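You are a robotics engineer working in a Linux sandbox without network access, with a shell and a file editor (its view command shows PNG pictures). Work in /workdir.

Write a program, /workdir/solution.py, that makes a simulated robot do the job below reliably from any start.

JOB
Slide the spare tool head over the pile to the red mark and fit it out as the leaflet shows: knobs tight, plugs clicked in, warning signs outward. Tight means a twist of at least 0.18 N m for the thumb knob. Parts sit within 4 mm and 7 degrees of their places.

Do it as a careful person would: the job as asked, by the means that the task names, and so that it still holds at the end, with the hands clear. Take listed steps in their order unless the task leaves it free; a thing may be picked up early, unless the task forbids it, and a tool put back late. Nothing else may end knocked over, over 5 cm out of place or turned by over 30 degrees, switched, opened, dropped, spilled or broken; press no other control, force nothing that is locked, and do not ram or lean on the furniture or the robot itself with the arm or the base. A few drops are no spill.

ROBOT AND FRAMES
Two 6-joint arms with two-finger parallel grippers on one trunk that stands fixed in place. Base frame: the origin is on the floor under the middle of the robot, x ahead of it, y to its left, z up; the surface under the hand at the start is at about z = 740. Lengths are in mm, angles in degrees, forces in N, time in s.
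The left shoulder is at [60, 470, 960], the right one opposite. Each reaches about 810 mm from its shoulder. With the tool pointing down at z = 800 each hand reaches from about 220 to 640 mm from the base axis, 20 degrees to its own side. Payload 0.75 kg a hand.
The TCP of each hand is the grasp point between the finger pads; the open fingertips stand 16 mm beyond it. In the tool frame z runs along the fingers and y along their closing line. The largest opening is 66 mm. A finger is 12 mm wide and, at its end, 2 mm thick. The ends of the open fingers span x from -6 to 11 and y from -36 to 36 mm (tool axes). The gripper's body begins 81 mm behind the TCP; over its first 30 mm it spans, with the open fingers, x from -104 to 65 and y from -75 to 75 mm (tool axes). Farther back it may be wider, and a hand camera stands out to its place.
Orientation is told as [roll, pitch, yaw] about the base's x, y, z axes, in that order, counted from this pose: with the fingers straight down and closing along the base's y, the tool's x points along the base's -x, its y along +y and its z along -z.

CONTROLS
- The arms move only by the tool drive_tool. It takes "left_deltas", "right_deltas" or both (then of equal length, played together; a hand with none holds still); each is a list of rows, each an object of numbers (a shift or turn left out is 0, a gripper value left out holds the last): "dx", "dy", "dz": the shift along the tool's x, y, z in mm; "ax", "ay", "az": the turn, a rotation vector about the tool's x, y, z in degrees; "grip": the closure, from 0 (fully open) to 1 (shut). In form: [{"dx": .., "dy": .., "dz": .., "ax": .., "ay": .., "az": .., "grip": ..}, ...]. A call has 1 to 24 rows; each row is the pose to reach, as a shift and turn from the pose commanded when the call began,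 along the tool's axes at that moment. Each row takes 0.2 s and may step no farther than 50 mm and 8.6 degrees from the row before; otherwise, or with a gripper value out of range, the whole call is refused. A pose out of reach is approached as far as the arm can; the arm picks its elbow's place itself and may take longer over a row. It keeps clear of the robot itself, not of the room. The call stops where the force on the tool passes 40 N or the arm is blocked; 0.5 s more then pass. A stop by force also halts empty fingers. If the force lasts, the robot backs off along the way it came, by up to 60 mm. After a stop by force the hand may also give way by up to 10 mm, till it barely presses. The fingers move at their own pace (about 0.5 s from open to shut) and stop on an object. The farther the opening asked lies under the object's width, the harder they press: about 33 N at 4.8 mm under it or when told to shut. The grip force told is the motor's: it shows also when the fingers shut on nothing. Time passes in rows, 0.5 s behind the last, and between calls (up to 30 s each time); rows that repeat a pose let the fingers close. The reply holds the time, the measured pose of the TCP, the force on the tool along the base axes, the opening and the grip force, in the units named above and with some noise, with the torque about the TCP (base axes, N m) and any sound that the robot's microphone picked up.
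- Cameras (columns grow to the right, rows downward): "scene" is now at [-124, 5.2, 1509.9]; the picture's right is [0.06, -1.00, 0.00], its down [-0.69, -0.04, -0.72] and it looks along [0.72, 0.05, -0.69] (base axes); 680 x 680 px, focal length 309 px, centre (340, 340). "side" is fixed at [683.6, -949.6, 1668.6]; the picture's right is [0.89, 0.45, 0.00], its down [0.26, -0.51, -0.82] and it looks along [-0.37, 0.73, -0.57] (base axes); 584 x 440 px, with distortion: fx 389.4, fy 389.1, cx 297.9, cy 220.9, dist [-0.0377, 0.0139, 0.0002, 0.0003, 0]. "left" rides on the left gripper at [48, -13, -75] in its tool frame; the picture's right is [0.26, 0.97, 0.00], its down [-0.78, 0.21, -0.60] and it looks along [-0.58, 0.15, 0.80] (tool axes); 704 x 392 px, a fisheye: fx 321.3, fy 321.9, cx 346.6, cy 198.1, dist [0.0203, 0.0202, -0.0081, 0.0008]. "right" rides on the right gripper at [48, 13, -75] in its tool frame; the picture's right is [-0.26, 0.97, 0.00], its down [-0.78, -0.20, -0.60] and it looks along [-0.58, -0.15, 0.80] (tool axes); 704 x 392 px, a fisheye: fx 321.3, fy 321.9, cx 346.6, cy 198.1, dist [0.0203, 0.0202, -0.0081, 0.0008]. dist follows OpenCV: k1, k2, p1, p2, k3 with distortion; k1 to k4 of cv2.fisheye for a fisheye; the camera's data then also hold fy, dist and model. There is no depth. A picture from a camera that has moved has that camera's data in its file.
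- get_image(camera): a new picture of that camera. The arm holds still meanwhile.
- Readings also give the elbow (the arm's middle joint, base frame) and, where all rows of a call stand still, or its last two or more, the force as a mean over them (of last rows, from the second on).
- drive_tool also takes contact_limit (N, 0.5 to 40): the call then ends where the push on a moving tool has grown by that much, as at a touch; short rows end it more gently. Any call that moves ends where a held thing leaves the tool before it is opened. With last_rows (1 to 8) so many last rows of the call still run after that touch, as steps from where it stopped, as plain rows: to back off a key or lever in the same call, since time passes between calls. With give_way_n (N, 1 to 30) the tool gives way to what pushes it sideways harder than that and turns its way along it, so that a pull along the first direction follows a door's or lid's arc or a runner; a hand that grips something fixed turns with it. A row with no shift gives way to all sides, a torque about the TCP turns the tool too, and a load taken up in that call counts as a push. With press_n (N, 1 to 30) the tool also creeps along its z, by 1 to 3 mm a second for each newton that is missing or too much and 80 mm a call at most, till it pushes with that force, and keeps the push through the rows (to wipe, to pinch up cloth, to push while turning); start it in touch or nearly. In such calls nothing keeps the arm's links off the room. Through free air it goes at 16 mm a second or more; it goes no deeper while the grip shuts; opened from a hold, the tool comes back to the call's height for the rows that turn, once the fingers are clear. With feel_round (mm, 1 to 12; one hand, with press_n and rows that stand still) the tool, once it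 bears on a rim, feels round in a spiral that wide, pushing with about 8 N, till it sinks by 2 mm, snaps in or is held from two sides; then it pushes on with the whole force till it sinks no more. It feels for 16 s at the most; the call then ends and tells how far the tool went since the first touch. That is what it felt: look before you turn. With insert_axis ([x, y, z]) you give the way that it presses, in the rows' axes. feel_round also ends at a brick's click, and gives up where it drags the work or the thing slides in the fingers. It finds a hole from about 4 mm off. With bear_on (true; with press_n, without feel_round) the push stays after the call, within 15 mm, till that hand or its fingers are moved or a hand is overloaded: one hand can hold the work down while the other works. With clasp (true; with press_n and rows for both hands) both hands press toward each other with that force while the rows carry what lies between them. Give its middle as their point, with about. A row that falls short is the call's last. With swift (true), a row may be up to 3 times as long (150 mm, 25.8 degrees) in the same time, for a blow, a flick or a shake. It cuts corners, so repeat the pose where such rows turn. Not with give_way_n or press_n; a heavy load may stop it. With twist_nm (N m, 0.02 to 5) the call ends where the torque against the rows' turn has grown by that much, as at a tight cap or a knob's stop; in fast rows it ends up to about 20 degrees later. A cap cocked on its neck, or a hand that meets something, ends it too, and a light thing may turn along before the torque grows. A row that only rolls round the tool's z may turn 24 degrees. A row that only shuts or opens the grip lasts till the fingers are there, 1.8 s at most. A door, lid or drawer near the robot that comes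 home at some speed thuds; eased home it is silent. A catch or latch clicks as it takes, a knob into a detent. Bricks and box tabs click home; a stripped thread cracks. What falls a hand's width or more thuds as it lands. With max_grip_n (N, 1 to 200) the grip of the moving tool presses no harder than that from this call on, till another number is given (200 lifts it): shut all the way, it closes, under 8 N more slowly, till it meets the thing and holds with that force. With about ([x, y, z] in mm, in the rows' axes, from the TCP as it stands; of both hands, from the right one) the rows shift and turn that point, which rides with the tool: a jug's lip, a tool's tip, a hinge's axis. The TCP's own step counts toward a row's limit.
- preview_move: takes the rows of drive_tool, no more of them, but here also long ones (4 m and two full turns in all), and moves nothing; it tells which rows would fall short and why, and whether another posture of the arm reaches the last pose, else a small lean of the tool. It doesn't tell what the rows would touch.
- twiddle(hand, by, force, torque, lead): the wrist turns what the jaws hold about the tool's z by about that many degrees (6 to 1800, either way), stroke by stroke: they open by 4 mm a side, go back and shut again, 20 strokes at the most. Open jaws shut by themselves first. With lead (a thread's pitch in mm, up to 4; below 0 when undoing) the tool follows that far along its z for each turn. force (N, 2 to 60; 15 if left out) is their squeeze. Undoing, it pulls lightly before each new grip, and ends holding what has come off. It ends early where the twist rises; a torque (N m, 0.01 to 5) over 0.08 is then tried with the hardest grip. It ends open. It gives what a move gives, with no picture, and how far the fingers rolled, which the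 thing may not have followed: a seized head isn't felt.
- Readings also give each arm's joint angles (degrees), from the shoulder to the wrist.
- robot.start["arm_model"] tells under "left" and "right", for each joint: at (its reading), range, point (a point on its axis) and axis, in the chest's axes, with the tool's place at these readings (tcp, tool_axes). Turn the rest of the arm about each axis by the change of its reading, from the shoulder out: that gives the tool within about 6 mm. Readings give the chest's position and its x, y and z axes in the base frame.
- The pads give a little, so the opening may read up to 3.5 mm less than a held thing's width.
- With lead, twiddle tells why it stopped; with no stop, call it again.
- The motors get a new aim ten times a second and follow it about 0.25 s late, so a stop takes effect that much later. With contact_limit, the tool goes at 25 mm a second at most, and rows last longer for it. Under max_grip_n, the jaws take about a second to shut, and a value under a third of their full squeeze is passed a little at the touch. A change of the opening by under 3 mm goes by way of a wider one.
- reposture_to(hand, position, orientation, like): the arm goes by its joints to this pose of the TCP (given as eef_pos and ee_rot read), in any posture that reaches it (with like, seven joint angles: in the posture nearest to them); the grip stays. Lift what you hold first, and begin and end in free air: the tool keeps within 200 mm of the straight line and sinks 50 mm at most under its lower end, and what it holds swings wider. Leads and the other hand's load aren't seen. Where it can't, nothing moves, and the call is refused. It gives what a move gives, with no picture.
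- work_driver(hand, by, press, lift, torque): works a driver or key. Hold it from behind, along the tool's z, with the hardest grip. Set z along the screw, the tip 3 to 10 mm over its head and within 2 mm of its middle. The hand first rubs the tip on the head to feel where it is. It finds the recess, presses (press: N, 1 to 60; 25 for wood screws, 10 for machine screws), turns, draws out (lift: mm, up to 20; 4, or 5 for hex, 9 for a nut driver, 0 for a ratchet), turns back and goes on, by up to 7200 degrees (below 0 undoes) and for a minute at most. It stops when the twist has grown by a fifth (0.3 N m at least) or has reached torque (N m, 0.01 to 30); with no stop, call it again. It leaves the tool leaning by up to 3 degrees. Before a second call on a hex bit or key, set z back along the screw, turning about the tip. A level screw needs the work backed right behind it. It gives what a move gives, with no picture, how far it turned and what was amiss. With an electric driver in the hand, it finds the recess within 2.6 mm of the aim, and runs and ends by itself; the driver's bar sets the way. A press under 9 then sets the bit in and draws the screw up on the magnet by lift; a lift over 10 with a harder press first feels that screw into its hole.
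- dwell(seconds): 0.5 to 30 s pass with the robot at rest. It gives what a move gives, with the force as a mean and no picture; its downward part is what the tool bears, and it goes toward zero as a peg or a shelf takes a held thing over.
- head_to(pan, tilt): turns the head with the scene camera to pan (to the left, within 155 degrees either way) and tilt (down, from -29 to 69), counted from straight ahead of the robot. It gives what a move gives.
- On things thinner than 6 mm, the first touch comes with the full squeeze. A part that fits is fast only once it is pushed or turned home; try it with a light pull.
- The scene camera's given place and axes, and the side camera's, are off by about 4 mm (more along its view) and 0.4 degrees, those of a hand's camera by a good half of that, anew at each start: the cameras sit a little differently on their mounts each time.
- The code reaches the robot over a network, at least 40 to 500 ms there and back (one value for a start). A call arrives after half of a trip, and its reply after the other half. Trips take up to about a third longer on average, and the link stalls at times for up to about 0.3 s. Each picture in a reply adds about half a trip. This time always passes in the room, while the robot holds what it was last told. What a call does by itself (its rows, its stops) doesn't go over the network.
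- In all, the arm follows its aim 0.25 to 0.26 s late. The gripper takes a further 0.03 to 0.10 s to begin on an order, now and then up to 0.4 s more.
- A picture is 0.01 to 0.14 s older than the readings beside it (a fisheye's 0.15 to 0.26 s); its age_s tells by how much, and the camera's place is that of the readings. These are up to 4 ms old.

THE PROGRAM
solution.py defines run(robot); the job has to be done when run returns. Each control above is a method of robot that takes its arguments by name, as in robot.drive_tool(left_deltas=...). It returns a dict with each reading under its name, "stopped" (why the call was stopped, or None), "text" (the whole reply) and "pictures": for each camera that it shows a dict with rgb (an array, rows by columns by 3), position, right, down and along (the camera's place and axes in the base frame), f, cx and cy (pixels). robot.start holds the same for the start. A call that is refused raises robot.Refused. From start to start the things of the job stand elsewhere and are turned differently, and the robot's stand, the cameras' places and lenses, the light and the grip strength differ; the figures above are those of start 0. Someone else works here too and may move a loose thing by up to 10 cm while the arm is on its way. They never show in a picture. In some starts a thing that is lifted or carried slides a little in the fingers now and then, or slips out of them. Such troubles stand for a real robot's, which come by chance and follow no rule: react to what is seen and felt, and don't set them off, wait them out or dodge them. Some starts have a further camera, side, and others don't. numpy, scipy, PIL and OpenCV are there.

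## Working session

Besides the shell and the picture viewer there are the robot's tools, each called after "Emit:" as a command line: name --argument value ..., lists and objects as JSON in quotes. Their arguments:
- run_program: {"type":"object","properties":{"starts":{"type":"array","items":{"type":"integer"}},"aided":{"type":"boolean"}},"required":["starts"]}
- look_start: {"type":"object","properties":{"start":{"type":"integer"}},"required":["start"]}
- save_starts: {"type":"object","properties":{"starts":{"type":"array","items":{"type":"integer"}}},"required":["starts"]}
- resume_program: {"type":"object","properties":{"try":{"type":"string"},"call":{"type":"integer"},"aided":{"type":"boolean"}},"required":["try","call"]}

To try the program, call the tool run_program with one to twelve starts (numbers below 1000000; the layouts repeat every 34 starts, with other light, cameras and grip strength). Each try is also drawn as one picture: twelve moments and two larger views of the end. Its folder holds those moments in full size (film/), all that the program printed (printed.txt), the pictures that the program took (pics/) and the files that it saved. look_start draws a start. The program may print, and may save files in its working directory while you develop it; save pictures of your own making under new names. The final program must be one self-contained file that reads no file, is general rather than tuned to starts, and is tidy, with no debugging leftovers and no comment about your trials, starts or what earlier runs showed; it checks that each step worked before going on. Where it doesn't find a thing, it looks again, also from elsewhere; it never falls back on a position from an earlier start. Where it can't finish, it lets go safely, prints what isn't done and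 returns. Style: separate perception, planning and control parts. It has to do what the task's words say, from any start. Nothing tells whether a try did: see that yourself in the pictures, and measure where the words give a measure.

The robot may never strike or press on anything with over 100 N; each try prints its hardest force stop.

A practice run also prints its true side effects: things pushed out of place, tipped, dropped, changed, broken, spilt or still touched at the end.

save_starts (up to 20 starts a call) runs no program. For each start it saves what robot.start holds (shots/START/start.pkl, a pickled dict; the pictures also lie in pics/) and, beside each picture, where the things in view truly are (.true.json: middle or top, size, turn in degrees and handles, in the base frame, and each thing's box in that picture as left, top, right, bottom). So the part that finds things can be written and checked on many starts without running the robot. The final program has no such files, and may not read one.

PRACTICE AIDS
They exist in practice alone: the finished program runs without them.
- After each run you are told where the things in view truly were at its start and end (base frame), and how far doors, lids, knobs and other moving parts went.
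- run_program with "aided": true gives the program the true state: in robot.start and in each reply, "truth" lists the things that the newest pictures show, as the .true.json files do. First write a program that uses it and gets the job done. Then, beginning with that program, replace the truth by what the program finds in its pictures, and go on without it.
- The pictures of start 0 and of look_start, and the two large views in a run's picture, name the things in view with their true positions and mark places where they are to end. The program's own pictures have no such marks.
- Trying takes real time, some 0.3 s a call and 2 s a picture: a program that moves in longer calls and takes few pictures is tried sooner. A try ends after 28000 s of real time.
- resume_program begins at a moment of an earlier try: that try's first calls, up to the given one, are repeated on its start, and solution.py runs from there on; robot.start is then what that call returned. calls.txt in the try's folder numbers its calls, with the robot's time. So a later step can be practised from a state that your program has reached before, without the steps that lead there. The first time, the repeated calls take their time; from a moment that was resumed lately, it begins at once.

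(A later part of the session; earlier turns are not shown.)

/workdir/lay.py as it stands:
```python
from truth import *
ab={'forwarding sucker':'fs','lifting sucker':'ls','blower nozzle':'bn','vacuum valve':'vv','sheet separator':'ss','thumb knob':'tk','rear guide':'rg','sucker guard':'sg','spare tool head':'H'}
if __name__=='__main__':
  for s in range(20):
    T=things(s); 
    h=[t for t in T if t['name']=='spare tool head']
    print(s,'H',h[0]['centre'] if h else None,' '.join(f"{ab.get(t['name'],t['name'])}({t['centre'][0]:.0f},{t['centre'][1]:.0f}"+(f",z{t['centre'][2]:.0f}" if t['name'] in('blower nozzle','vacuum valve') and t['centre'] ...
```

```bash
cd /workdir && ls && wc -l src/*
```

```text
__pycache__
a.txt
b.txt
b1.py
b2.py
b3.py
ba0.pkl
ba0.py
build.py
c1.py
crop.py
dev.py
e1.py
e2.py
e3.py
e4.py
e5.py
ed.py
ed1.py
ed2.py
ed3.py
ed4.py
ed5.py
ed6.py
ed7.py
ed8.py
ed9.py
em.py
em2.py
em3.py
fb.json
fb.py
fix1.pkl
fix2.py
fix3.pkl
fix3.py
fix4.pkl
fix4.py
fixfit.py
fr.pkl
fr.py
fr2.py
h0.py
h1.py
h2.py
h2a.txt
h2b.txt
h3.py
j1.py
j2.py
j3.py
j4.py
j5.py
j6.py
j7.py
k1.py
k2.py
k3.py
k4.py
k5.py
lay.py
leaflets.pkl
lg.py
m1.py
m_a.txt
m_b.txt
mkviews.py
mont.py
p1.py
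p2.py
p3.py
p4.py
partfit.py
partfit2.py
pb.json
pb.py
pba.py
pics
plot.py
pnp7.pkl
pnp7b.pkl
runs
s1.py
s1a.txt
s2.py
s4.py
s5.py
s6.py
s7.py
shots
solution.py
src
src_033
src_042
st.py
start0
sv.py
t1.py
t2.py
t3.py
t4.py
t5.py
truth.py
tw.py
v
views.pkl
vis.py
xarm.py
xlib.py
z1.py
z2.py
z3.py
z4.py
zoom.py
    19 src/00_head.py
   252 src/10_geometry.py
    76 src/15_linkage.py
    61 src/20_models.py
    72 src/22_fixture.py
   166 src/24_parts.py
   102 src/30_bench.py
   232 src/40_camera.py
   137 src/42_calibration.py
    89 src/44_parts_seen.py
   180 src/46_search.py
   492 src/50_planning.py
   123 src/52_sweeping.py
   201 src/60_arm.py
   421 src/70_hand.py
   303 src/80_job.py
  2926 total
```

```bash
cd /workdir && cat src/80_job*.py
```

```text
# =============================================================================
# Control: the job
# =============================================================================

class Job:
    """Goes through the leaflet's steps with both hands, one hand at a time."""

    # For a hand's calibration: a point of the head (y outward), azimuth aside, lean and distance.
    GAZES = [((0, 0, 100), 0, 5, 260), ((-20, 90, 100), 35, 0, 220), ((0, -40, 100), -35, 20, 200),
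             ((-20, 60, 100), -40, -10, 240), ((10, 0, 100), 40, 25, 170), ((-30, 40, 100), 0, -5, 170)]

    def __init__(self, robot):
        self.bench = Bench(np.eye(4))
        self.hands = {side: Hand(robot, side, self.bench) for side in SIDES}
        self.planners = [hand.planner for hand in self.hands.values()]
        self.busy = None            # the hand that is away from its rest
        self.unsure = []            # the parts that have to be looked for anew
        self.lookouts, self.cells = {}, None

    def use(self, side):
        hand = self.hands[side]
        if self.busy not in (None, hand):
            self.busy.park()
        self.busy = hand
        return hand

    # -- finding things --------------------------------------------------------------

    def locate(self):
        """Find the fixture; from then on all poses are in its frame."""
        for hand in self.hands.values():
            hand.anchor(hand.rest)
        for yaw, side in itertools.product((0, -15, 15), self.hands):
            hand = self.hands[side]
            for y, azimuth in ((250, -35), (150, -35), (300, -10), (150, 0), (50, -30)):
                hand.calibration.start_from(np.eye(4))
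                hand.travel([pose((380, hand.outward * y, 1040), leaning(hand.outward * azimuth, 0))])
                if find_fixture(hand.picture(), hand.calibration, hand.joints, yaw):
                    self.bench.base, self.busy = hand.calibration.stand, hand
                    return
            hand.calibration.start_from(np.eye(4))
            hand.travel([hand.rest])
        raise Trouble("the spare tool head was not found")

    def calibrate(self, hand):
        """Look at the head from several sides, to learn the arm's errors. Returns the views."""
        views, calibration = [], hand.calibration
        for target, aside, lean, distance in self.GAZES:
            for more in (0, 10, 20):
                tool = hand.planner.gaze(vec(*target) * (1, hand.outward, 1), aside * hand.outward,
                                         lean + more, distance)
                if hand.planner.can_hover(tool):
                    hand.go(tool)
                    views.append(hand.look())
                    hand.drift = np.eye(4)
                    break
        if sum(view.fit is not None for view in views) < 3:
            raise Trouble(f"the {hand.side} camera did not make out the head")
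        calibration.seen_mount = calibration.mount
        for _ in range(2):
            for view in views:
                view.mount = calibration.seen_mount
            changes = [twist_between(calibration.mount, fit_mount(view)[0]) for view in views]
            calibration.seen_mount = nudged(calibration.mount, np.median(changes, 0), calibration.mount[:3, 3])
        self.bench.base = calibration.stand
        self.lookouts[hand.side] = Lookouts(hand.planner, views[-1], self.cells)
        return views

    def overlook(self, side, wishes):
        """Take the view that shows most of the wished cells, and lessen the wishes by it."""
        lookouts = self.lookouts[side]
        number, _ = lookouts.best(wishes)
        hand = self.use(side)
        hand.set_opening(OPENING)
        hand.go(lookouts.tools[number])
        lookouts.used(number)
        wishes *= 1 - 0.6 * lookouts.shown[number]
        return hand.look()

    def survey(self):
        """Calibrate each hand, overlook the table with it, and find the leaflet and all parts."""
        cells = self.bench.ground(25).reshape(-1, 3) + 20 * UP
        self.cells = cells[(apply(inverse(self.bench.base), cells)[:, 0] < 810)
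                           & (LEAFLET.distance(cells - (220, -80, 0)) > 0)]
        survey, wishes = Survey(self.bench), np.ones(len(self.cells), np.float32)
        for side in sorted(SIDES, key=lambda side: side != self.busy.side):
            if self.hands[side] is not self.busy:
                self.hands[side].calibration.start_from(self.bench.base)
            for view in self.calibrate(self.use(side)):
                survey.add(view)
            for _ in range(7):
                survey.add(self.overlook(side, wishes))
        leaflet = survey.leaflet()
        if leaflet is not None:
            self.bench.leaflet = LEAFLET, leaflet
        self.search(survey, wishes)

    def search(self, survey, wishes):
        """Find the parts that are missing, with more and more views."""
        bench = self.bench
        for effort in range(7):
            for lying, kind in itertools.product((False, True) if effort else (False,), KINDS[::-1]):
                if survey.views and bench.missing(kind):
                    least = Survey.SURE - 0.025 * effort if lying else Survey.LIKELY
                    known = bench.things() + [bench.leaflet]
                    found = survey.find(kind, bench.missing(kind), known, lying, least, in_shade=effort > 1)
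                    bench.parts += [Part(kind, where) for where in found]
            if not any(map(bench.missing, KINDS)):
                return
            merits = {side: self.lookouts[side].best(wishes)[1] for side in SIDES}
            merits[self.busy.side] *= 1.3
            for _ in range(3):
                survey.add(self.overlook(max(merits, key=merits.get), wishes))

    def search_again(self, parts):
        """Forget where some parts were, and look for them, first of all near the first."""
        self.bench.parts = [part for part in self.bench.parts if part not in parts]
        for lookouts in self.lookouts.values():
            lookouts.forget()
        count = len(self.bench.parts)
        self.search(Survey(self.bench, parts), np.float32(0.02 + closeness(self.cells, parts[0].middle, 90)))
        for found, part in itertools.product(self.bench.parts[count:], parts):
            if found.kind is part.kind and norm(found.middle - part.middle) < 8:
                found.mishaps = part.mishaps

    # -- checking --------------------------------------------------------------------

    def gazes(self, target):
        """Views of a point of the head from the front, with the nearer hand."""
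        side = min(SIDES, key=lambda side: norm(self.hands[side].calibration.shoulder - target))
        hand = self.use(side)
        hand.set_opening(OPENING)
        ahead = heading(target - hand.calibration.shoulder)
        for aside, lean in ((-ahead, 25), (0, 15), (-ahead / 2, 35), (-1.5 * ahead, 15)):
            tool = hand.planner.gaze(target, aside, lean, 190)
            if hand.planner.can_hover(tool):
                hand.go(tool)
                yield hand.look()

    def check(self, part, hand=None):
        """See that a part sits in its seat, and return its twist from there.

        A hand that is there already looks first. A part that sits badly counts as loose again.
        """
        tip, seen = pose(part.kind.tip), (SEEN, None)
        for view in itertools.chain([hand.look()] if hand else [], self.gazes(part.middle)):
            where, fit = fit_seated(view, part, self.bench.things(part))
            if fit.support > SEEN and fit.count > 40:
                miss = twist_between(part.pose @ tip, where @ tip)
                if norm(miss[:3]) < 2.8 and norm(miss[3:5]) < 6 and part.fast >= part.kind.clicks:
                    return miss
                seen = max(seen, (fit.support, where), key=lambda pair: pair[0])
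        if seen[1] is None:
            raise Lost(part, "is not in its seat")
        part.pose, part.seat, part.fast = seen[1], None, False
        raise Trouble(f"the {part.kind.name} sits badly")

    def square(self, separator, skew):
        for _ in range(3):
            transfer = plan_squaring(self.planners, separator)
            if abs(skew) < 2.5 or transfer.cost == np.inf:
                return
            hand = self.use(transfer.side)
            hand.square(separator, transfer.take)
            skew = self.check(separator, hand)[5]

    # -- the steps -------------------------------------------------------------------

    def slide_head(self, slack):
        for _ in range(4):
            if abs(self.bench.head_miss) <= slack:
                return
            transfer = plan_slide(self.planners, self.bench.head_miss)
            if transfer.cost == np.inf:
                break
            self.use(transfer.side).slide(transfer.take)
        raise Trouble("the head does not stand at the mark")

    @contextlib.contextmanager
    def handling(self, part, transfer):
        """The hand that has taken the part, from where it was or from the other. Trouble counts against its grasp."""
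        hand = self.hands[transfer.side]
        try:
            if transfer.offer:
                with self.handling(part, transfer.offer) as giver:
                    giver.hold_out(transfer.offer.place)
                    try:
                        hand.take_over(giver, transfer)
                    finally:
                        self.busy = giver if giver.part else hand
            elif not hand.part:
                self.use(hand.side).take(part, transfer)
            yield hand
        except Trouble:
            part.mishaps[hand.side][transfer.grasp] += 1
            raise

    def put_away(self):
        """Put on the table what the busy hand holds, if anything."""
        hand, part = self.busy, self.busy.part
        if part:
            hand.raise_clear()
            transfer = plan_rest(self.planners, hand.side, part, hand.grasp)
            if transfer is None:
                raise Trouble(f"there is no room to put the {part.kind.name} down")
            self.relay(part, transfer)

    def relay(self, part, transfer):
        with self.handling(part, transfer) as hand:
            hand.stand(transfer.place, transfer.put)

    def deliver(self, part, seat, transfers):
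        """Make the first of the transfers: onto the table, or else into the seat."""
        if len(transfers) > 1:
            return self.relay(part, transfers[0])
        with self.handling(part, transfers[0]) as hand:
            hand.fit(seat, transfers[0].put)
            miss = self.check(part, hand)
            if part.kind is SEPARATOR:
                self.square(part, miss[5])

    def fetch(self, part, guard, transfers, sweep):
        """Do the next thing toward sweeping a part out from behind the frame with the guard."""
        ahead = ahead_in_lane(self.bench, part, sweep.side)
        for other in ahead:
            transfer = Delivery(self.planners, other).aside()
            if transfer.cost < np.inf:
                return self.relay(other, transfer)
        if len(transfers) > 1:
            return self.relay(guard, transfers[0])
        with self.handling(guard, transfers[0]) as hand:
            hand.sweep(sweep)
            self.unsure += [part, *ahead]
            part.pose = shifted(part.pose, (0, (guard.middle - part.middle)[1] + 30 * hand.outward, 0))

    def advance(self, kind):
        """Do the next thing for the parts of a kind. False when there is nothing more to be done."""
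        self.put_away()
        if self.unsure:
            parts, self.unsure = self.unsure, []
            self.search_again(parts)
        slack = [part for part in self.bench.parts if part.kind is KNOB and part.seat is not None and not part.fast]
        if slack:
            stroke = plan_stroke(self.planners, slack[0])
            if stroke.cost < np.inf:
                self.use(stroke.side).tighten(slack[0], stroke)
            return stroke.cost < np.inf
        self.slide_head(2.5)
        if plan := plan_step(self.planners, kind):
            self.deliver(*plan)
            return True
        for part in self.bench.loose(kind):
            if plan := plan_sweep(self.planners, part):
                self.fetch(part, *plan)
                return True
        return False

    def fit_all(self, kind):
        for _ in range(26):
            try:
                if not self.advance(kind):
                    return
            except Trouble as trouble:
                print(f"Trying again: {trouble}.")
                self.unsure += [trouble.part] if isinstance(trouble, Lost) else []

    def undone(self, kinds=KINDS):
        """What is still to be done, in words."""
        left = [f"{len(self.bench.free_seats(kind))} x {kind.name} not fitted"
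                for kind in kinds if self.bench.free_seats(kind)]
        return left + [f"a {part.kind.name} is not fast" for part in self.bench.parts
                       if part.kind in kinds and part.seat is not None and not part.fast
                       and (part.kind is KNOB or part.kind.clicks)]

    def work(self):
        self.locate()
        self.survey()
        self.slide_head(1.5)
        for step in STEPS:
            for kind in step:
                self.fit_all(kind)
            if self.undone(step):
                break
        self.slide_head(1.8)

    def withdraw(self):
        """Put down what is still held, and draw the hand clear of the work."""
        if self.busy:
            self.put_away()
            self.busy.park()


def run(robot):
    job = Job(robot)
    for stage in (job.work, job.withdraw):
        try:
            stage()
        except (Trouble, robot.Refused) as trouble:
            print(f"Stopped: {trouble}.")
    undone = ["the head is not at the mark"] * bool(abs(job.bench.head_miss) > 3) + job.undone()
    print("Not done: " + "; ".join(undone) + "." if undone else "The head stands at the mark and is fitted out.")
```

```bash
cd /workdir && cat build.py e1.py e3.py && python build.py e1.py e3.py && python -c "import solution"
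```

```text
import glob,sys
def source(): return ''.join(open(f).read() for f in sorted(glob.glob('/workdir/src/*.py')))
def load(g):
    for f in sorted(glob.glob('/workdir/src/*.py')): exec(compile(open(f).read(),f,'exec'),g)
if __name__=='__main__':
    s=source()
    for f in sys.argv[1:]: s+='\n'+open(f).read()
    open('/workdir/solution.py','w').write(s.rstrip('\n')+'\n'); print(len(s.split('\n')),'lines')
# experiment harness (dev only)
import os,pickle,sys,time,traceback
sys.path.insert(0,'/workdir')
from lay import ab
np.set_printoptions(suppress=True,precision=2,linewidth=170)
N=[0]; _log=open('log.txt','w')
def log(*a): print(*a,file=_log,flush=True)
def f2(x): return '['+' '.join(f'{v:.1f}' for v in np.ravel(x))+']'
def snd(r): return [l[:200] for l in r['text'].split('\n') if l and not l.startswith(('left_','right_','time_s','chest','head pan','stops so far','left joints','right joints'))]
def save(v,tag,**extra):
    os.makedirs('cap',exist_ok=True); N[0]+=1
    pickle.dump(dict(rgb=v.rgb,focal=v.focal,centre=v.centre,warp=v.warp,pose=v.pose,mount=v.mount,width=v.width,head=JOB[0].bench.head[1,3],**extra),open(f'cap/{N[0]:03d}_{tag}.pkl','wb')); return N[0]
def wrap_(owner,name,after=None,before=None):
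    f=getattr(owner,name) if not isinstance(owner,dict) else owner[name]
    def g(*a,**k):
        if before: before(*a,**k)
        r=f(*a,**k)
        if after: after(r,*a,**k)
        return r
    if isinstance(owner,dict): owner[name]=g
    else: setattr(owner,name,g)
G=globals(); JOB=[None]; T0=time.time(); _print=print
def print(*a,**k):
    if 'file' not in k: log('>>>',*a)
    _print(*a,**k)
def now(): return max(h.reading['time_s'] for h in JOB[0].hands.values())
def _held(r,v,kind,hold,screens):
    h,f=r; p=pose(apply(inverse(hold),PINCH)); n=save(v,'held',kind=kind.name,where=v.tool@h)
    log(f'   [{n}] held',f2(twist_between(hold@p,h@p)),round(f.support,2),f.count,'cam',v.fit and round(v.fit.support,2),'w',v.width)
wrap_(G,'fit_held',_held)
def _stand(r,v,part,screens,*x,**k):
    w,f=r; n=save(v,'pre',kind=part.kind.name,where=w); log(f'   [{n}] pre',f2(twist_between(part.pose,w)),round(f.support,2),f.count,'cam',v.fit and (round(v.fit.support,2),v.fit.count))
wrap_(G,'fit_standing',_stand)
def _drive(r,a,*x,**k):
    s=snd(a.reading)
    if s: log('   !',a.side,a.reading['time_s'],s)
wrap_(Arm,'drive',_drive)
wrap_(Hand,'shift_tip',lambda r,a,place,off,*x,**k: log('   tip to',f2(off),f2(a.tip_miss(place)),a.read('wrist_force')))
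wrap_(Hand,'settle_tip',lambda r,a,place,off,*x,**k: log('   settle',f2(off),f2(a.tip_miss(place)-off)))
def _seated(r,v,part,screens):
    w,f=r; n=save(v,'seated',kind=part.kind.name,where=w); log(f'   [{n}] seated',ab[part.kind.name],f2(twist_between(part.pose,w)),'z',round(w[2,3],1),round(f.support,2),f.count,'cam',v.fit and round(v.fit.support,2))
wrap_(G,'fit_seated',_seated)
wrap_(Bench,'move_head',lambda r,b,d:log('   HEAD moved',round(d,1),'to',round(b.head[1,3],1)))
wrap_(Arm,'press',lambda r,a,F,*x:norm(F) and log('   press',F[2],a.read('wrist_force'),f2(a.tool[:3,3])))
wrap_(Arm,'travel',lambda r,a,T,force=0*UP,**k:norm(force) and log('    twist',round(a.twist,2),a.read('wrist_force'),a.width,a.read('finger_force')))
wrap_(Job,'__init__',lambda r,j,robot:JOB.__setitem__(0,j))
wrap_(Job,'locate',lambda r,j:log('located',j.busy.side,now(),f2(j.bench.base[:3,3])))
wrap_(Job,'calibrate',lambda V,j,h:log('cal',h.side,[v.fit and round(v.fit.support,2) for v in V],f2(h.calibration.errors[:6])))
wrap_(Survey,'add',lambda r,s,v:save(v,'sv',fit=v.fit and v.fit.support))
wrap_(Job,'search',lambda r,j,s,w:log('== searched',len(s.views),N[0],now(),' '.join(ab[p.kind.name]+f2(p.pose[:3,3].round()).replace('.0','')+'L'*int(p.pose[2,2]<.9) for p in j.bench.parts if p.seat is None),'missing',[ab[k.name] for k in KINDS if j.bench.missing(k)]))
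def _offered(r,v,part,screens,*x):
    w,f=r; n=save(v,'offer',kind=part.kind.name,where=w); log(f'   [{n}] offered',f2(twist_between(part.pose@pose(GUARD.middle),w@pose(GUARD.middle))),round(f.support,2),f.count)
wrap_(G,'fit_offered',_offered)
wrap_(Hand,'_grip',lambda r,a,*x:log('   grip',a.side,a.width,a.read('finger_force'),a.read('wrist_force')))
def _st(s): return 'held' if s.tool is None else f"{angle_between(s.tool[:3,2],-UP):.0f}/{heading(-s.tool[:2,0]):.0f}"
SEAT=[0,1]
wrap_(Job,'deliver',before=lambda j,part,seat,ts:SEAT.__setitem__(slice(0,2),[seat,len(ts)]))
wrap_(Job,'fetch',before=lambda j,part,g,ts,sw:SEAT.__setitem__(slice(0,2),['F',len(ts)]))
wrap_(Job,'handling',before=lambda j,part,t:log('==',ab[part.kind.name],SEAT[0],t.side,SEAT[1],'g',t.grasp,_st(t.take),_st(t.put),'cost',round(t.cost,1),'t',now()))
wrap_(Arm,'set_opening',lambda r,a,w,sq=None:sq and sq<200 and log('   squeeze',sq,a.width))
def _sweep(hand,plan):
    log('== sweep 0',hand.side,'1 t',now()); tr=hand.travel
    def travel(T,pace=45,**k):
        if pace!=3: return tr(T,pace=pace,**k)
        for i in range(0,len(T),2):
            ok=tr(T[i:i+2],pace=pace,**k); v=hand.picture(); n=save(v,'sweep',kind=GUARD.name,where=hand.part.pose)
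            log(f'   [{n}] sweep',f2(twist_between(T[i:i+2][-1],hand.tool)),f2(hand.part.middle),'low',round(apply(hand.part.pose,GUARD.skin)[:,2].min(),1),hand.read('wrist_force'))
        return ok
    hand.travel=travel
    try: _sw(hand,plan)
    finally: del hand.travel
_sw=Hand.sweep; Hand.sweep=_sweep
wrap_(Hand,'tighten',before=lambda a,k,st:log('== tighten',st.side,st.lean,st.sweep,'t',now()))
wrap_(Hand,'slide',before=lambda a,st:log('== slide',a.side,_st(st),'t',now()))
wrap_(Hand,'square',before=lambda a,p,st:log('== square 0',a.side,'1',_st(st),'t',now()))
TR={}
def _truth(v,a):
    T=a.robot.last.get('truth') or []
    h=[t for t in T if t['name']=='spare tool head']
    for t in T:
        if 'centre' not in t or t['name']=='spare tool head': continue
        c=np.array(t['centre'],float); old=TR.setdefault(t['name'],[])
        if not any(norm(c-o)<4 for o in old):
            near=any(H.part and norm(apply(H.bench.base,c)-H.part.middle)<25 for H in JOB[0].hands.values())
            if not near and now()>150: log('   TRUTH',t['name'],apply(a.bench.base,c).round(),t.get('tilt'))
            old.append(c)
wrap_(Arm,'picture',_truth)
class Spy:
    def __init__(s,r): s._r=r; s.last={}
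    def __getattr__(s,n): return getattr(s._r,n)
    def get_image(s,**k): s.last=s._r.get_image(**k); return s.last
_run=run
def run(robot):
    try: _run(Spy(robot))
    except Exception: log(traceback.format_exc())
    log('real time',round(time.time()-T0),'robot',now(),'MB',__import__('resource').getrusage(0).ru_maxrss//1024,'cpu',round(time.process_time()))
def _work(j):
    j.locate(); j.survey(); j.slide_head(1.5)
    hard=[p for p in j.bench.parts if in_lane(p) and Delivery(j.planners,p).plan(0)[1]==np.inf and Delivery(j.planners,p).plan(len(p.kind.seats)-1)[1]==np.inf]
    log('hard',[ab[p.kind.name] for p in hard])
    k=hard[0].kind if hard else SEPARATOR
    if hard:
        k.seats=k.seats; keep=[p for p in j.bench.loose(k) if p is not hard[0]]
        for p,n in zip(keep,[0]): p.seat=1-int(hard[0].middle[1]>0); p.fast=True
    j.fit_all(k)
    j.fit_all(GUARD)
Job.work=_work
3036 lines
```

```bash
cd /workdir && cat src/70_hand.py
```

```text
# =============================================================================
# Control: a hand that looks, takes, carries and fits parts
# =============================================================================

SEEN = 0.35                 # the least share of a part's edges that a picture has to bear out
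BITING, TIGHT = 0.2, 0.29   # N m that the wrist reads, its own friction included, as a knob seats and once it is tight
SEARCH = [0 * UP] * 2 + [radius * rot_z(angle)[:, 0] for radius, count in ((1.0, 6), (2.0, 9))
                         for angle in np.arange(count) * 360 / count]


class Lost(Trouble):
    """A part is not where it was believed."""

    def __init__(self, part, how):
        super().__init__(f"the {part.kind.name} {how}")
        self.part = part


class Hand(Arm):
    """An arm with its camera and planner, and the part that it holds.

    A place is given as a function that tells its pose, since seats ride with the head.
    """

    def __init__(self, robot, side, bench):
        super().__init__(robot, side)
        self.bench, self.planner = bench, Planner(side, self.calibration, bench)
        self.part, self.hold = None, None       # the held part and its pose in the tool's frame
        self.grasp, self.held_width = 0, 0.0

    # -- looking and moving about ------------------------------------------------

    def look(self):
        """Take a picture, and learn from the fixture in it where the hand and the head truly are."""
        self._follow()
        view, bench = self.picture(), self.bench
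        start, doubt = view.pose, self.calibration.doubt(self.joints)
        view.fit = fit_camera(view, bench.fixture(), bench.part_things(), doubt)
        shift = head_shift(view, bench.head, bench.things()[1:])
        if shift:
            bench.move_head(shift)
            view.pose = start
            view.fit = fit_camera(view, bench.fixture(), bench.part_things(), doubt)
        if view.fit:
            self.calibration.learn(self.joints, view.pose, view.fit.covariance)
            self.drift = view.pose @ inverse(self.calibration.camera(self.joints))
        return view

    def _follow(self):
        if self.part:
            self.part.pose = self.tool @ self.hold

    def drive(self, aims, **options):
        done = super().drive(aims, **options)
        self._follow()
        if self.part and self.width < self.held_width - min(3.0, 0.6 * self.held_width):
            part, self.part = self.part, None
            raise Lost(part, f"slipped out of the {self.side} hand")
        return done

    @property
    def shape(self):
        return hand_at(self.side, self.tool, self.width)

    def go(self, goal, obstacles=()):
        """Travel to a pose by a clear way."""
        if self.adrift:
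            self.anchor(self.tool)
        load = apply(self.hold, self.part.kind.skin) if self.part else None
        route = self.planner.route(self.tool, goal, self.width, [*self.bench.things(self.part), *obstacles], load)
        if norm(goal[:3, 3] - self.tool[:3, 3]) > 60:
            self.drift = np.eye(4)
        if not self.travel(route, pace=25 if self.part else 45):
            raise Trouble(f"the {self.side} hand was stopped on its way")

    @property
    def rest(self):
        return self.bench.base @ pose((330, self.outward * 500, 1060), leaning(self.outward * 5, 10))

    def park(self, obstacles=()):
        if norm(self.tool[:3, 3] - self.rest[:3, 3]) > 40:
            self.go(self.rest, obstacles)

    def back_off(self, stance, fence=False):
        """Let go without strain, and draw the open hand away.

        fence: the fingers first open just a little, so that a part cannot topple as it comes to rest.
        """
        self.press(0 * UP, 2)
        self.part = None
        if fence:
            self.set_opening(min(self.width + 5.5, stance.opening))
        self.set_opening(stance.opening)
        self.line(shifted(self.tool, stance.way_out))

    # -- the head ------------------------------------------------------------------

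    def slide(self, stance):
        """Take the head's red handle and move it along its rails to the mark."""
        self.set_opening(stance.opening)
        self.go(stance.outside)
        self.look()
        handle = apply(stance.tool, PINCH)
        handle[1] = apply(self.bench.head, HANDLE)[1]
        self.line(shifted(stance.tool, handle - apply(stance.tool, PINCH)))
        self.settle(handle, PINCH, vec(1, 1, 3))
        self.set_opening(0, 20)
        start = apply(self.tool, PINCH)
        self.settle(start + (0, self.bench.head_miss, 0), PINCH, vec(3, 0.4, 3))
        self.bench.move_head((apply(self.tool, PINCH) - start)[1])
        self.back_off(stance)
        self.look()

    # -- taking ----------------------------------------------------------------------

    def take(self, part, transfer):
        """Pinch the part and lift it."""
        stance = transfer.take
        self.set_opening(stance.opening)
        self.go(stance.outside)
        grasp = inverse(part.pose) @ stance.tool
        self._sight(part, 3.0)
        self.line(part.pose @ grasp)
        try:
            self._sight(part, 1.5)
            self.settle(apply(part.pose @ grasp, PINCH), PINCH, vec(0.7, 0.7, 1.2))
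            flat = self._lowest(stance.tool) < 1.0
            if flat:        # it is pinched with the fingertips bearing lightly on the table
                self.glide(-(self._lowest(self.tool) + 4.5) * UP, pace=2.5)
            low, depth = self.tool, self.bench.depth(part.kind, part.pose)
            before = self._grip(part, transfer, 0 if flat else 3 + max(0.0, depth))
            if not self._rise(low[2, 3] + max(LIFT, depth + 18)):
                self.line(low)
                raise Lost(part, "is stuck")
        except Trouble:
            self.back_off(stance)
            raise
        turned = norm(twist_between(before, self.hold)[3:]) > 5
        self.watch_hold(*[before, blend(before, self.hold, 0.5)] * turned)

    def take_over(self, giver, transfer):
        """Pinch the part that the other hand holds out. That one then lets go, and goes to its rest."""
        part, stance = giver.part, transfer.take
        grasp = part.kind.grasps[transfer.grasp]
        bite = FINGERTIP - apply(inverse(grasp), part.kind.sites[transfer.grasp])[2]
        grasp = grasp @ pose(max(0.0, 4.5 - bite) * UP)
        self.set_opening(stance.opening)
        self.go(stance.outside, giver.shape)
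        try:
            for back, doubt in ((35, 5.0), (12, 2.0), (0, 1.5)):
                self.line(part.pose @ grasp @ pose(-back * UP))
                where, fit = fit_offered(self.picture(), part, giver.shape, doubt)
                if fit.support < SEEN:
                    raise Trouble(f"the {self.side} hand does not make out the {part.kind.name} held out to it")
                part.pose = where
            across = self.tool[:3, 1]       # the shutting fingers may push it into the other hand, but not out of it
            self.settle(apply(part.pose @ grasp, PINCH) - across * (across @ giver.tool[:3, 2]), PINCH, vec(1, 1, 1))
            self._grip(part, transfer)
        except Trouble:
            self.back_off(stance)
            self.park(giver.shape)
            raise
        giver.part = None
        if self.adrift:
            giver.command, giver.adrift = giver.read_tool, True
        giver.back_off(transfer.offer.put)
        giver.park(self.shape)
        self.watch_hold()

    def _lowest(self, tool):
        return apply(tool, finger_skins(self.width))[:, 2].min()

    def _grip(self, part, transfer, rise=0.0):
        """Shut the fingers on a part, and return its pose in the tool's frame as it was before.

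        A part that is askew to them is first raised by rise, to turn to the pads.
        """
        before = inverse(self.tool) @ part.pose
        width, widest = part.kind.widths[transfer.grasp], transfer.take.width + 4
        self.set_opening(0, 5)
        if rise and width + 0.6 < self.width < widest:
            self.glide(rise * UP)
            for squeeze in (8, 12, 18):
                self.set_opening(0, squeeze)
        self.set_opening(0, 200)
        if not max(1.0, width - 4) < self.width < widest:
            raise Lost(part, "was missed by the fingers")
        self.part, self.hold = part, centred(before, part.kind, transfer.grasp)
        self.grasp, self.held_width = transfer.grasp, min(self.width, width - 1)
        return before

    def _rise(self, height):
        """Lift the hand, making up for the sag under its load. False if it is held down."""
        self.glide((height - self.tool[2, 3]) * UP)
        if self.tool[2, 3] < height - 8:
            self.glide(min(15.0, height - self.tool[2, 3]) * UP)
        return self.tool[2, 3] > height - 14

    def _sight(self, part, doubt):
        """See where the part is now, unless something hides it from here."""
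        where, fit = fit_standing(self.look(), part, self.bench.things(part), doubt)
        if fit.count >= 15:
            if fit.support < SEEN:
                raise Lost(part, "is not where it was")
            part.pose = where

    def watch_hold(self, *guesses):
        """See how the part lies between the fingers."""
        view, things = self.look(), self.bench.things(self.part)
        hold, fit = max((fit_held(view, self.part.kind, guess, things) for guess in (self.hold, *guesses)),
                        key=lambda pair: pair[1].support)
        if fit.support > SEEN:
            self.hold = hold
        self._follow()

    # -- putting ---------------------------------------------------------------------

    def bring(self, place, tool, height):
        """Carry the part till it hangs straight, at a height over its place. False if it will not."""
        kind = self.part.kind
        for _ in range(5):
            goal = shifted(holding(kind, place(), self.hold, tool), height * UP)
            miss = twist_between(self.tool, goal)
            if (angle_between(goal[:3, 2], tool[:3, 2]) > 25 or self.planner.strain(goal, 1.1) == np.inf
                    or min(self.planner.room(goal, self.width, self.bench.things(self.part))) < 1):
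                return False
            if norm(miss[:3]) > 30:
                self.go(goal)
            elif norm(miss[3:]) > 1.2:
                self.line(goal)
            else:
                return True
            self.watch_hold()
        return norm(miss[3:]) < 2.5

    def tip_miss(self, place):
        """Where the held part's tip is, from where it is to end."""
        tip = self.part.kind.tip
        return apply(self.tool @ self.hold, tip) - apply(place(), tip)

    def shift_tip(self, place, offset, pace=5):
        self.glide(offset - self.tip_miss(place), apply(self.hold, self.part.kind.tip), pace)

    def settle_tip(self, place, offset, slack=0.35):
        tip = self.part.kind.tip
        self.settle(apply(place(), tip) + offset, apply(self.hold, tip), vec(slack, slack, 1.2))

    def stand(self, spot, stance):
        """Stand or lay the part on the table, as straight as its hold allows."""
        part = self.part
        if not self.bring(lambda: spot, stance.tool, 12):
            self.go(shifted(stance.tool, 20 * UP))
            self.watch_hold()
        for height in (4.5, 1.7):
            lowest = min(apply(part.pose, part.kind.skin)[:, 2].min(), self._lowest(self.tool) + 1.0)
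            self.settle(apply(self.tool, PINCH) + (height - lowest) * UP, PINCH, vec(3, 3, 0.8))
        self.back_off(stance, fence=True)
        if spot[2, 2] > 0.9:
            part.pose = pose(part.pose[:3, 3] * (1, 1, 0), aligning(part.pose[:3, 2], UP) @ part.pose[:3, :3])
        else:
            part.pose = self.bench.settled(part.kind, part.pose, 0)

    def hold_out(self, place):
        """Bring the part to a pose in the air, for the other hand."""
        self.go(place @ inverse(self.hold))
        self.watch_hold()

    def raise_clear(self):
        """Raise the held part clear of the head."""
        self.line(shifted(self.tool, np.clip(PLATE_TOP + 25 - self.part.pose[2, 3], 15, 90) * UP))
        self.watch_hold()

    def _enter(self, place, stance):
        """Set the part's tip into its hole, or onto its stud. Returns the offset that did it.

        The hold is judged beforehand, where the tip does not merge with the hole's wall.
        """
        kind = self.part.kind
        depth, high = min(5.0, kind.entry - kind.short + 1), kind.entry + 11

        def before():
            return shifted(place() @ kind.slant, kind.lead_in)

        for attempt, aside in enumerate(SEARCH):
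            if attempt:
                self.shift_tip(place, high * UP + kind.lead_in + aside)
                self.watch_hold()
            if not self.bring(before, stance.tool, high):
                raise Trouble(f"the {kind.name} has slid too far in the fingers")
            over = (kind.entry + 3) * UP + aside
            self.settle_tip(place, over)
            self.look()
            self.settle_tip(place, over)
            self.shift_tip(place, (kind.entry - depth) * UP + aside, pace=2.5)
            self.watch_hold()
            if self.tip_miss(place)[2] < kind.entry - depth / 2:
                return self.tip_miss(place) * (1, 1, 0)
            self.shift_tip(place, over + UP)
        raise Trouble(f"the {kind.name} did not go in")

    def fit(self, seat, stance):
        """Put the held part into one of its seats on the head, and let it go."""
        part, kind = self.part, self.part.kind

        def place():
            return self.bench.seat(kind, seat)

        try:
            self._insert(place, stance)
        except Lost:
            if norm((part.pose - place())[:2, 3]) > 6:      # else it may have slid into its seat
                raise
        self.back_off(stance)
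        part.pose, part.seat, part.fast = shifted(place(), THREAD * UP * (kind is KNOB)), seat, self.clicked

    def _insert(self, place, stance):
        kind = self.part.kind
        for _ in range(3):
            self.clicked = False
            aside = self._enter(place, stance)
            if self._push_home(place, aside):
                return
            self.shift_tip(place, (kind.entry + 11) * UP + aside)
            self.watch_hold()
        raise Trouble(f"the {kind.name} did not go home")

    def _push_home(self, place, aside):
        """Lower the part that has entered. True once it has clicked in, or is deep enough to be let go."""
        kind = self.part.kind
        while self.tip_miss(place)[2] > kind.short + 1.5 and not self.clicked:
            height = self.tip_miss(place)[2]
            self.shift_tip(place, max(kind.short, height - 15) * UP + aside)
            if self.tip_miss(place)[2] > height - 1:
                break
        if not kind.clicks:
            return self.tip_miss(place)[2] < kind.short + 4
        for force in (6, 12, 18, 24):
            if not self.clicked:
                self.press(-force * UP)
        return self.clicked

    def square(self, separator, stance):
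        """Push a separator's web flat against the plate's edge, which turns it straight."""
        self.set_opening(2)
        self.go(stance.outside)
        self.look()
        self.line(stance.tool)
        self.settle(apply(stance.tool, PINCH), PINCH, vec(2, 1, 1.5))
        x, _, z = apply(inverse(separator.pose) @ self.tool, finger_skins(self.width)).T
        self.glide(vec(WEB_FLUSH - x[z < SEPARATOR.height].max(), 0, 0), pace=2.5)
        self.press(vec(3, 0, 0))
        self.line(stance.tool)
        self.line(stance.outside)

    def sweep(self, plan):
        """Draw the held guard along the lane behind the frame."""
        for _ in range(2):
            way_in, way_out, cost = plan.path(self.hold)
            if cost == np.inf:
                raise Trouble("the sucker guard has slid too far in the fingers")
            self.go(way_in[0])
            self.watch_hold()
        self.travel(way_in, pace=12)
        self.look()
        self.travel(way_out, pace=3)

    # -- tightening ------------------------------------------------------------------

    def tighten(self, knob, stroke):
        """Turn a knob down its stud, stroke by stroke, till it takes the twist."""
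        planned, middle = knob.pose[:3, 3].copy(), len(stroke.tools) // 2

        def path():
            return pose(knob.pose[:3, 3] - planned) @ stroke.tools

        self.set_opening(stroke.OPENING)
        self.go(shifted(path()[middle], 25 * UP))
        self.look()
        self.line(path()[middle])
        try:
            self.travel(path()[middle::-1], swift=True)
            for _ in range(3 + int(3000 / stroke.sweep)):
                self._sight_knob(knob)
                knob.fast = self._stroke(knob, path(), stroke)
                self.set_opening(stroke.OPENING)
                if knob.fast:
                    return
                self.travel(path()[::-1], swift=True)
            raise Trouble("a thumb knob did not come tight")
        finally:
            self.set_opening(stroke.OPENING)
            self.line(shifted(self.tool, 30 * UP))

    def _sight_knob(self, knob):
        where, fit = fit_seated(self.look(), knob, self.bench.things(knob))
        height = where[2, 3] - self.bench.seat(KNOB, knob.seat)[2, 3]
        if fit.support > SEEN and -1.5 < height < THREAD + 3:
            knob.pose[2, 3] = where[2, 3]

    def _stroke(self, knob, tools, stroke):
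        """Grip the knob and turn it along the poses. True once the twist is that of a tight knob."""
        axis = PINCH * (0, 0, 1)
        self.settle(apply(tools[0], axis), axis, vec(0.6, 0.6, 1.2))
        self.set_opening(0, 200)
        if abs(self.width - KNOB.widths[0]) > 4.5:
            raise Lost(knob, "is not on its stud")
        room = max(0.0, knob.pose[2, 3] - self.bench.seat(KNOB, knob.seat)[2, 3])
        sinks = np.minimum(np.arange(len(tools)) * stroke.STEP / 360 * KNOB_PITCH, room)
        knob.pose[2, 3] -= sinks[-1]
        helix = [shifted(tool, -sink * UP) for tool, sink in zip(tools, sinks)]
        twists, done = [], 1
        while done < len(helix):
            count = 1 if twists else 3 if room - sinks[done] < 1.3 else 16
            self.travel(helix[done:done + count], force=-2 * UP)
            done += count
            twists = twists + [self.twist] if self.twist > BITING and room < 3.5 else []
            if len(twists) > 1 and np.mean(twists[-2:]) > TIGHT + 0.06 or len(twists) > 3 and np.mean(twists) > TIGHT:
                return True
        return False
```

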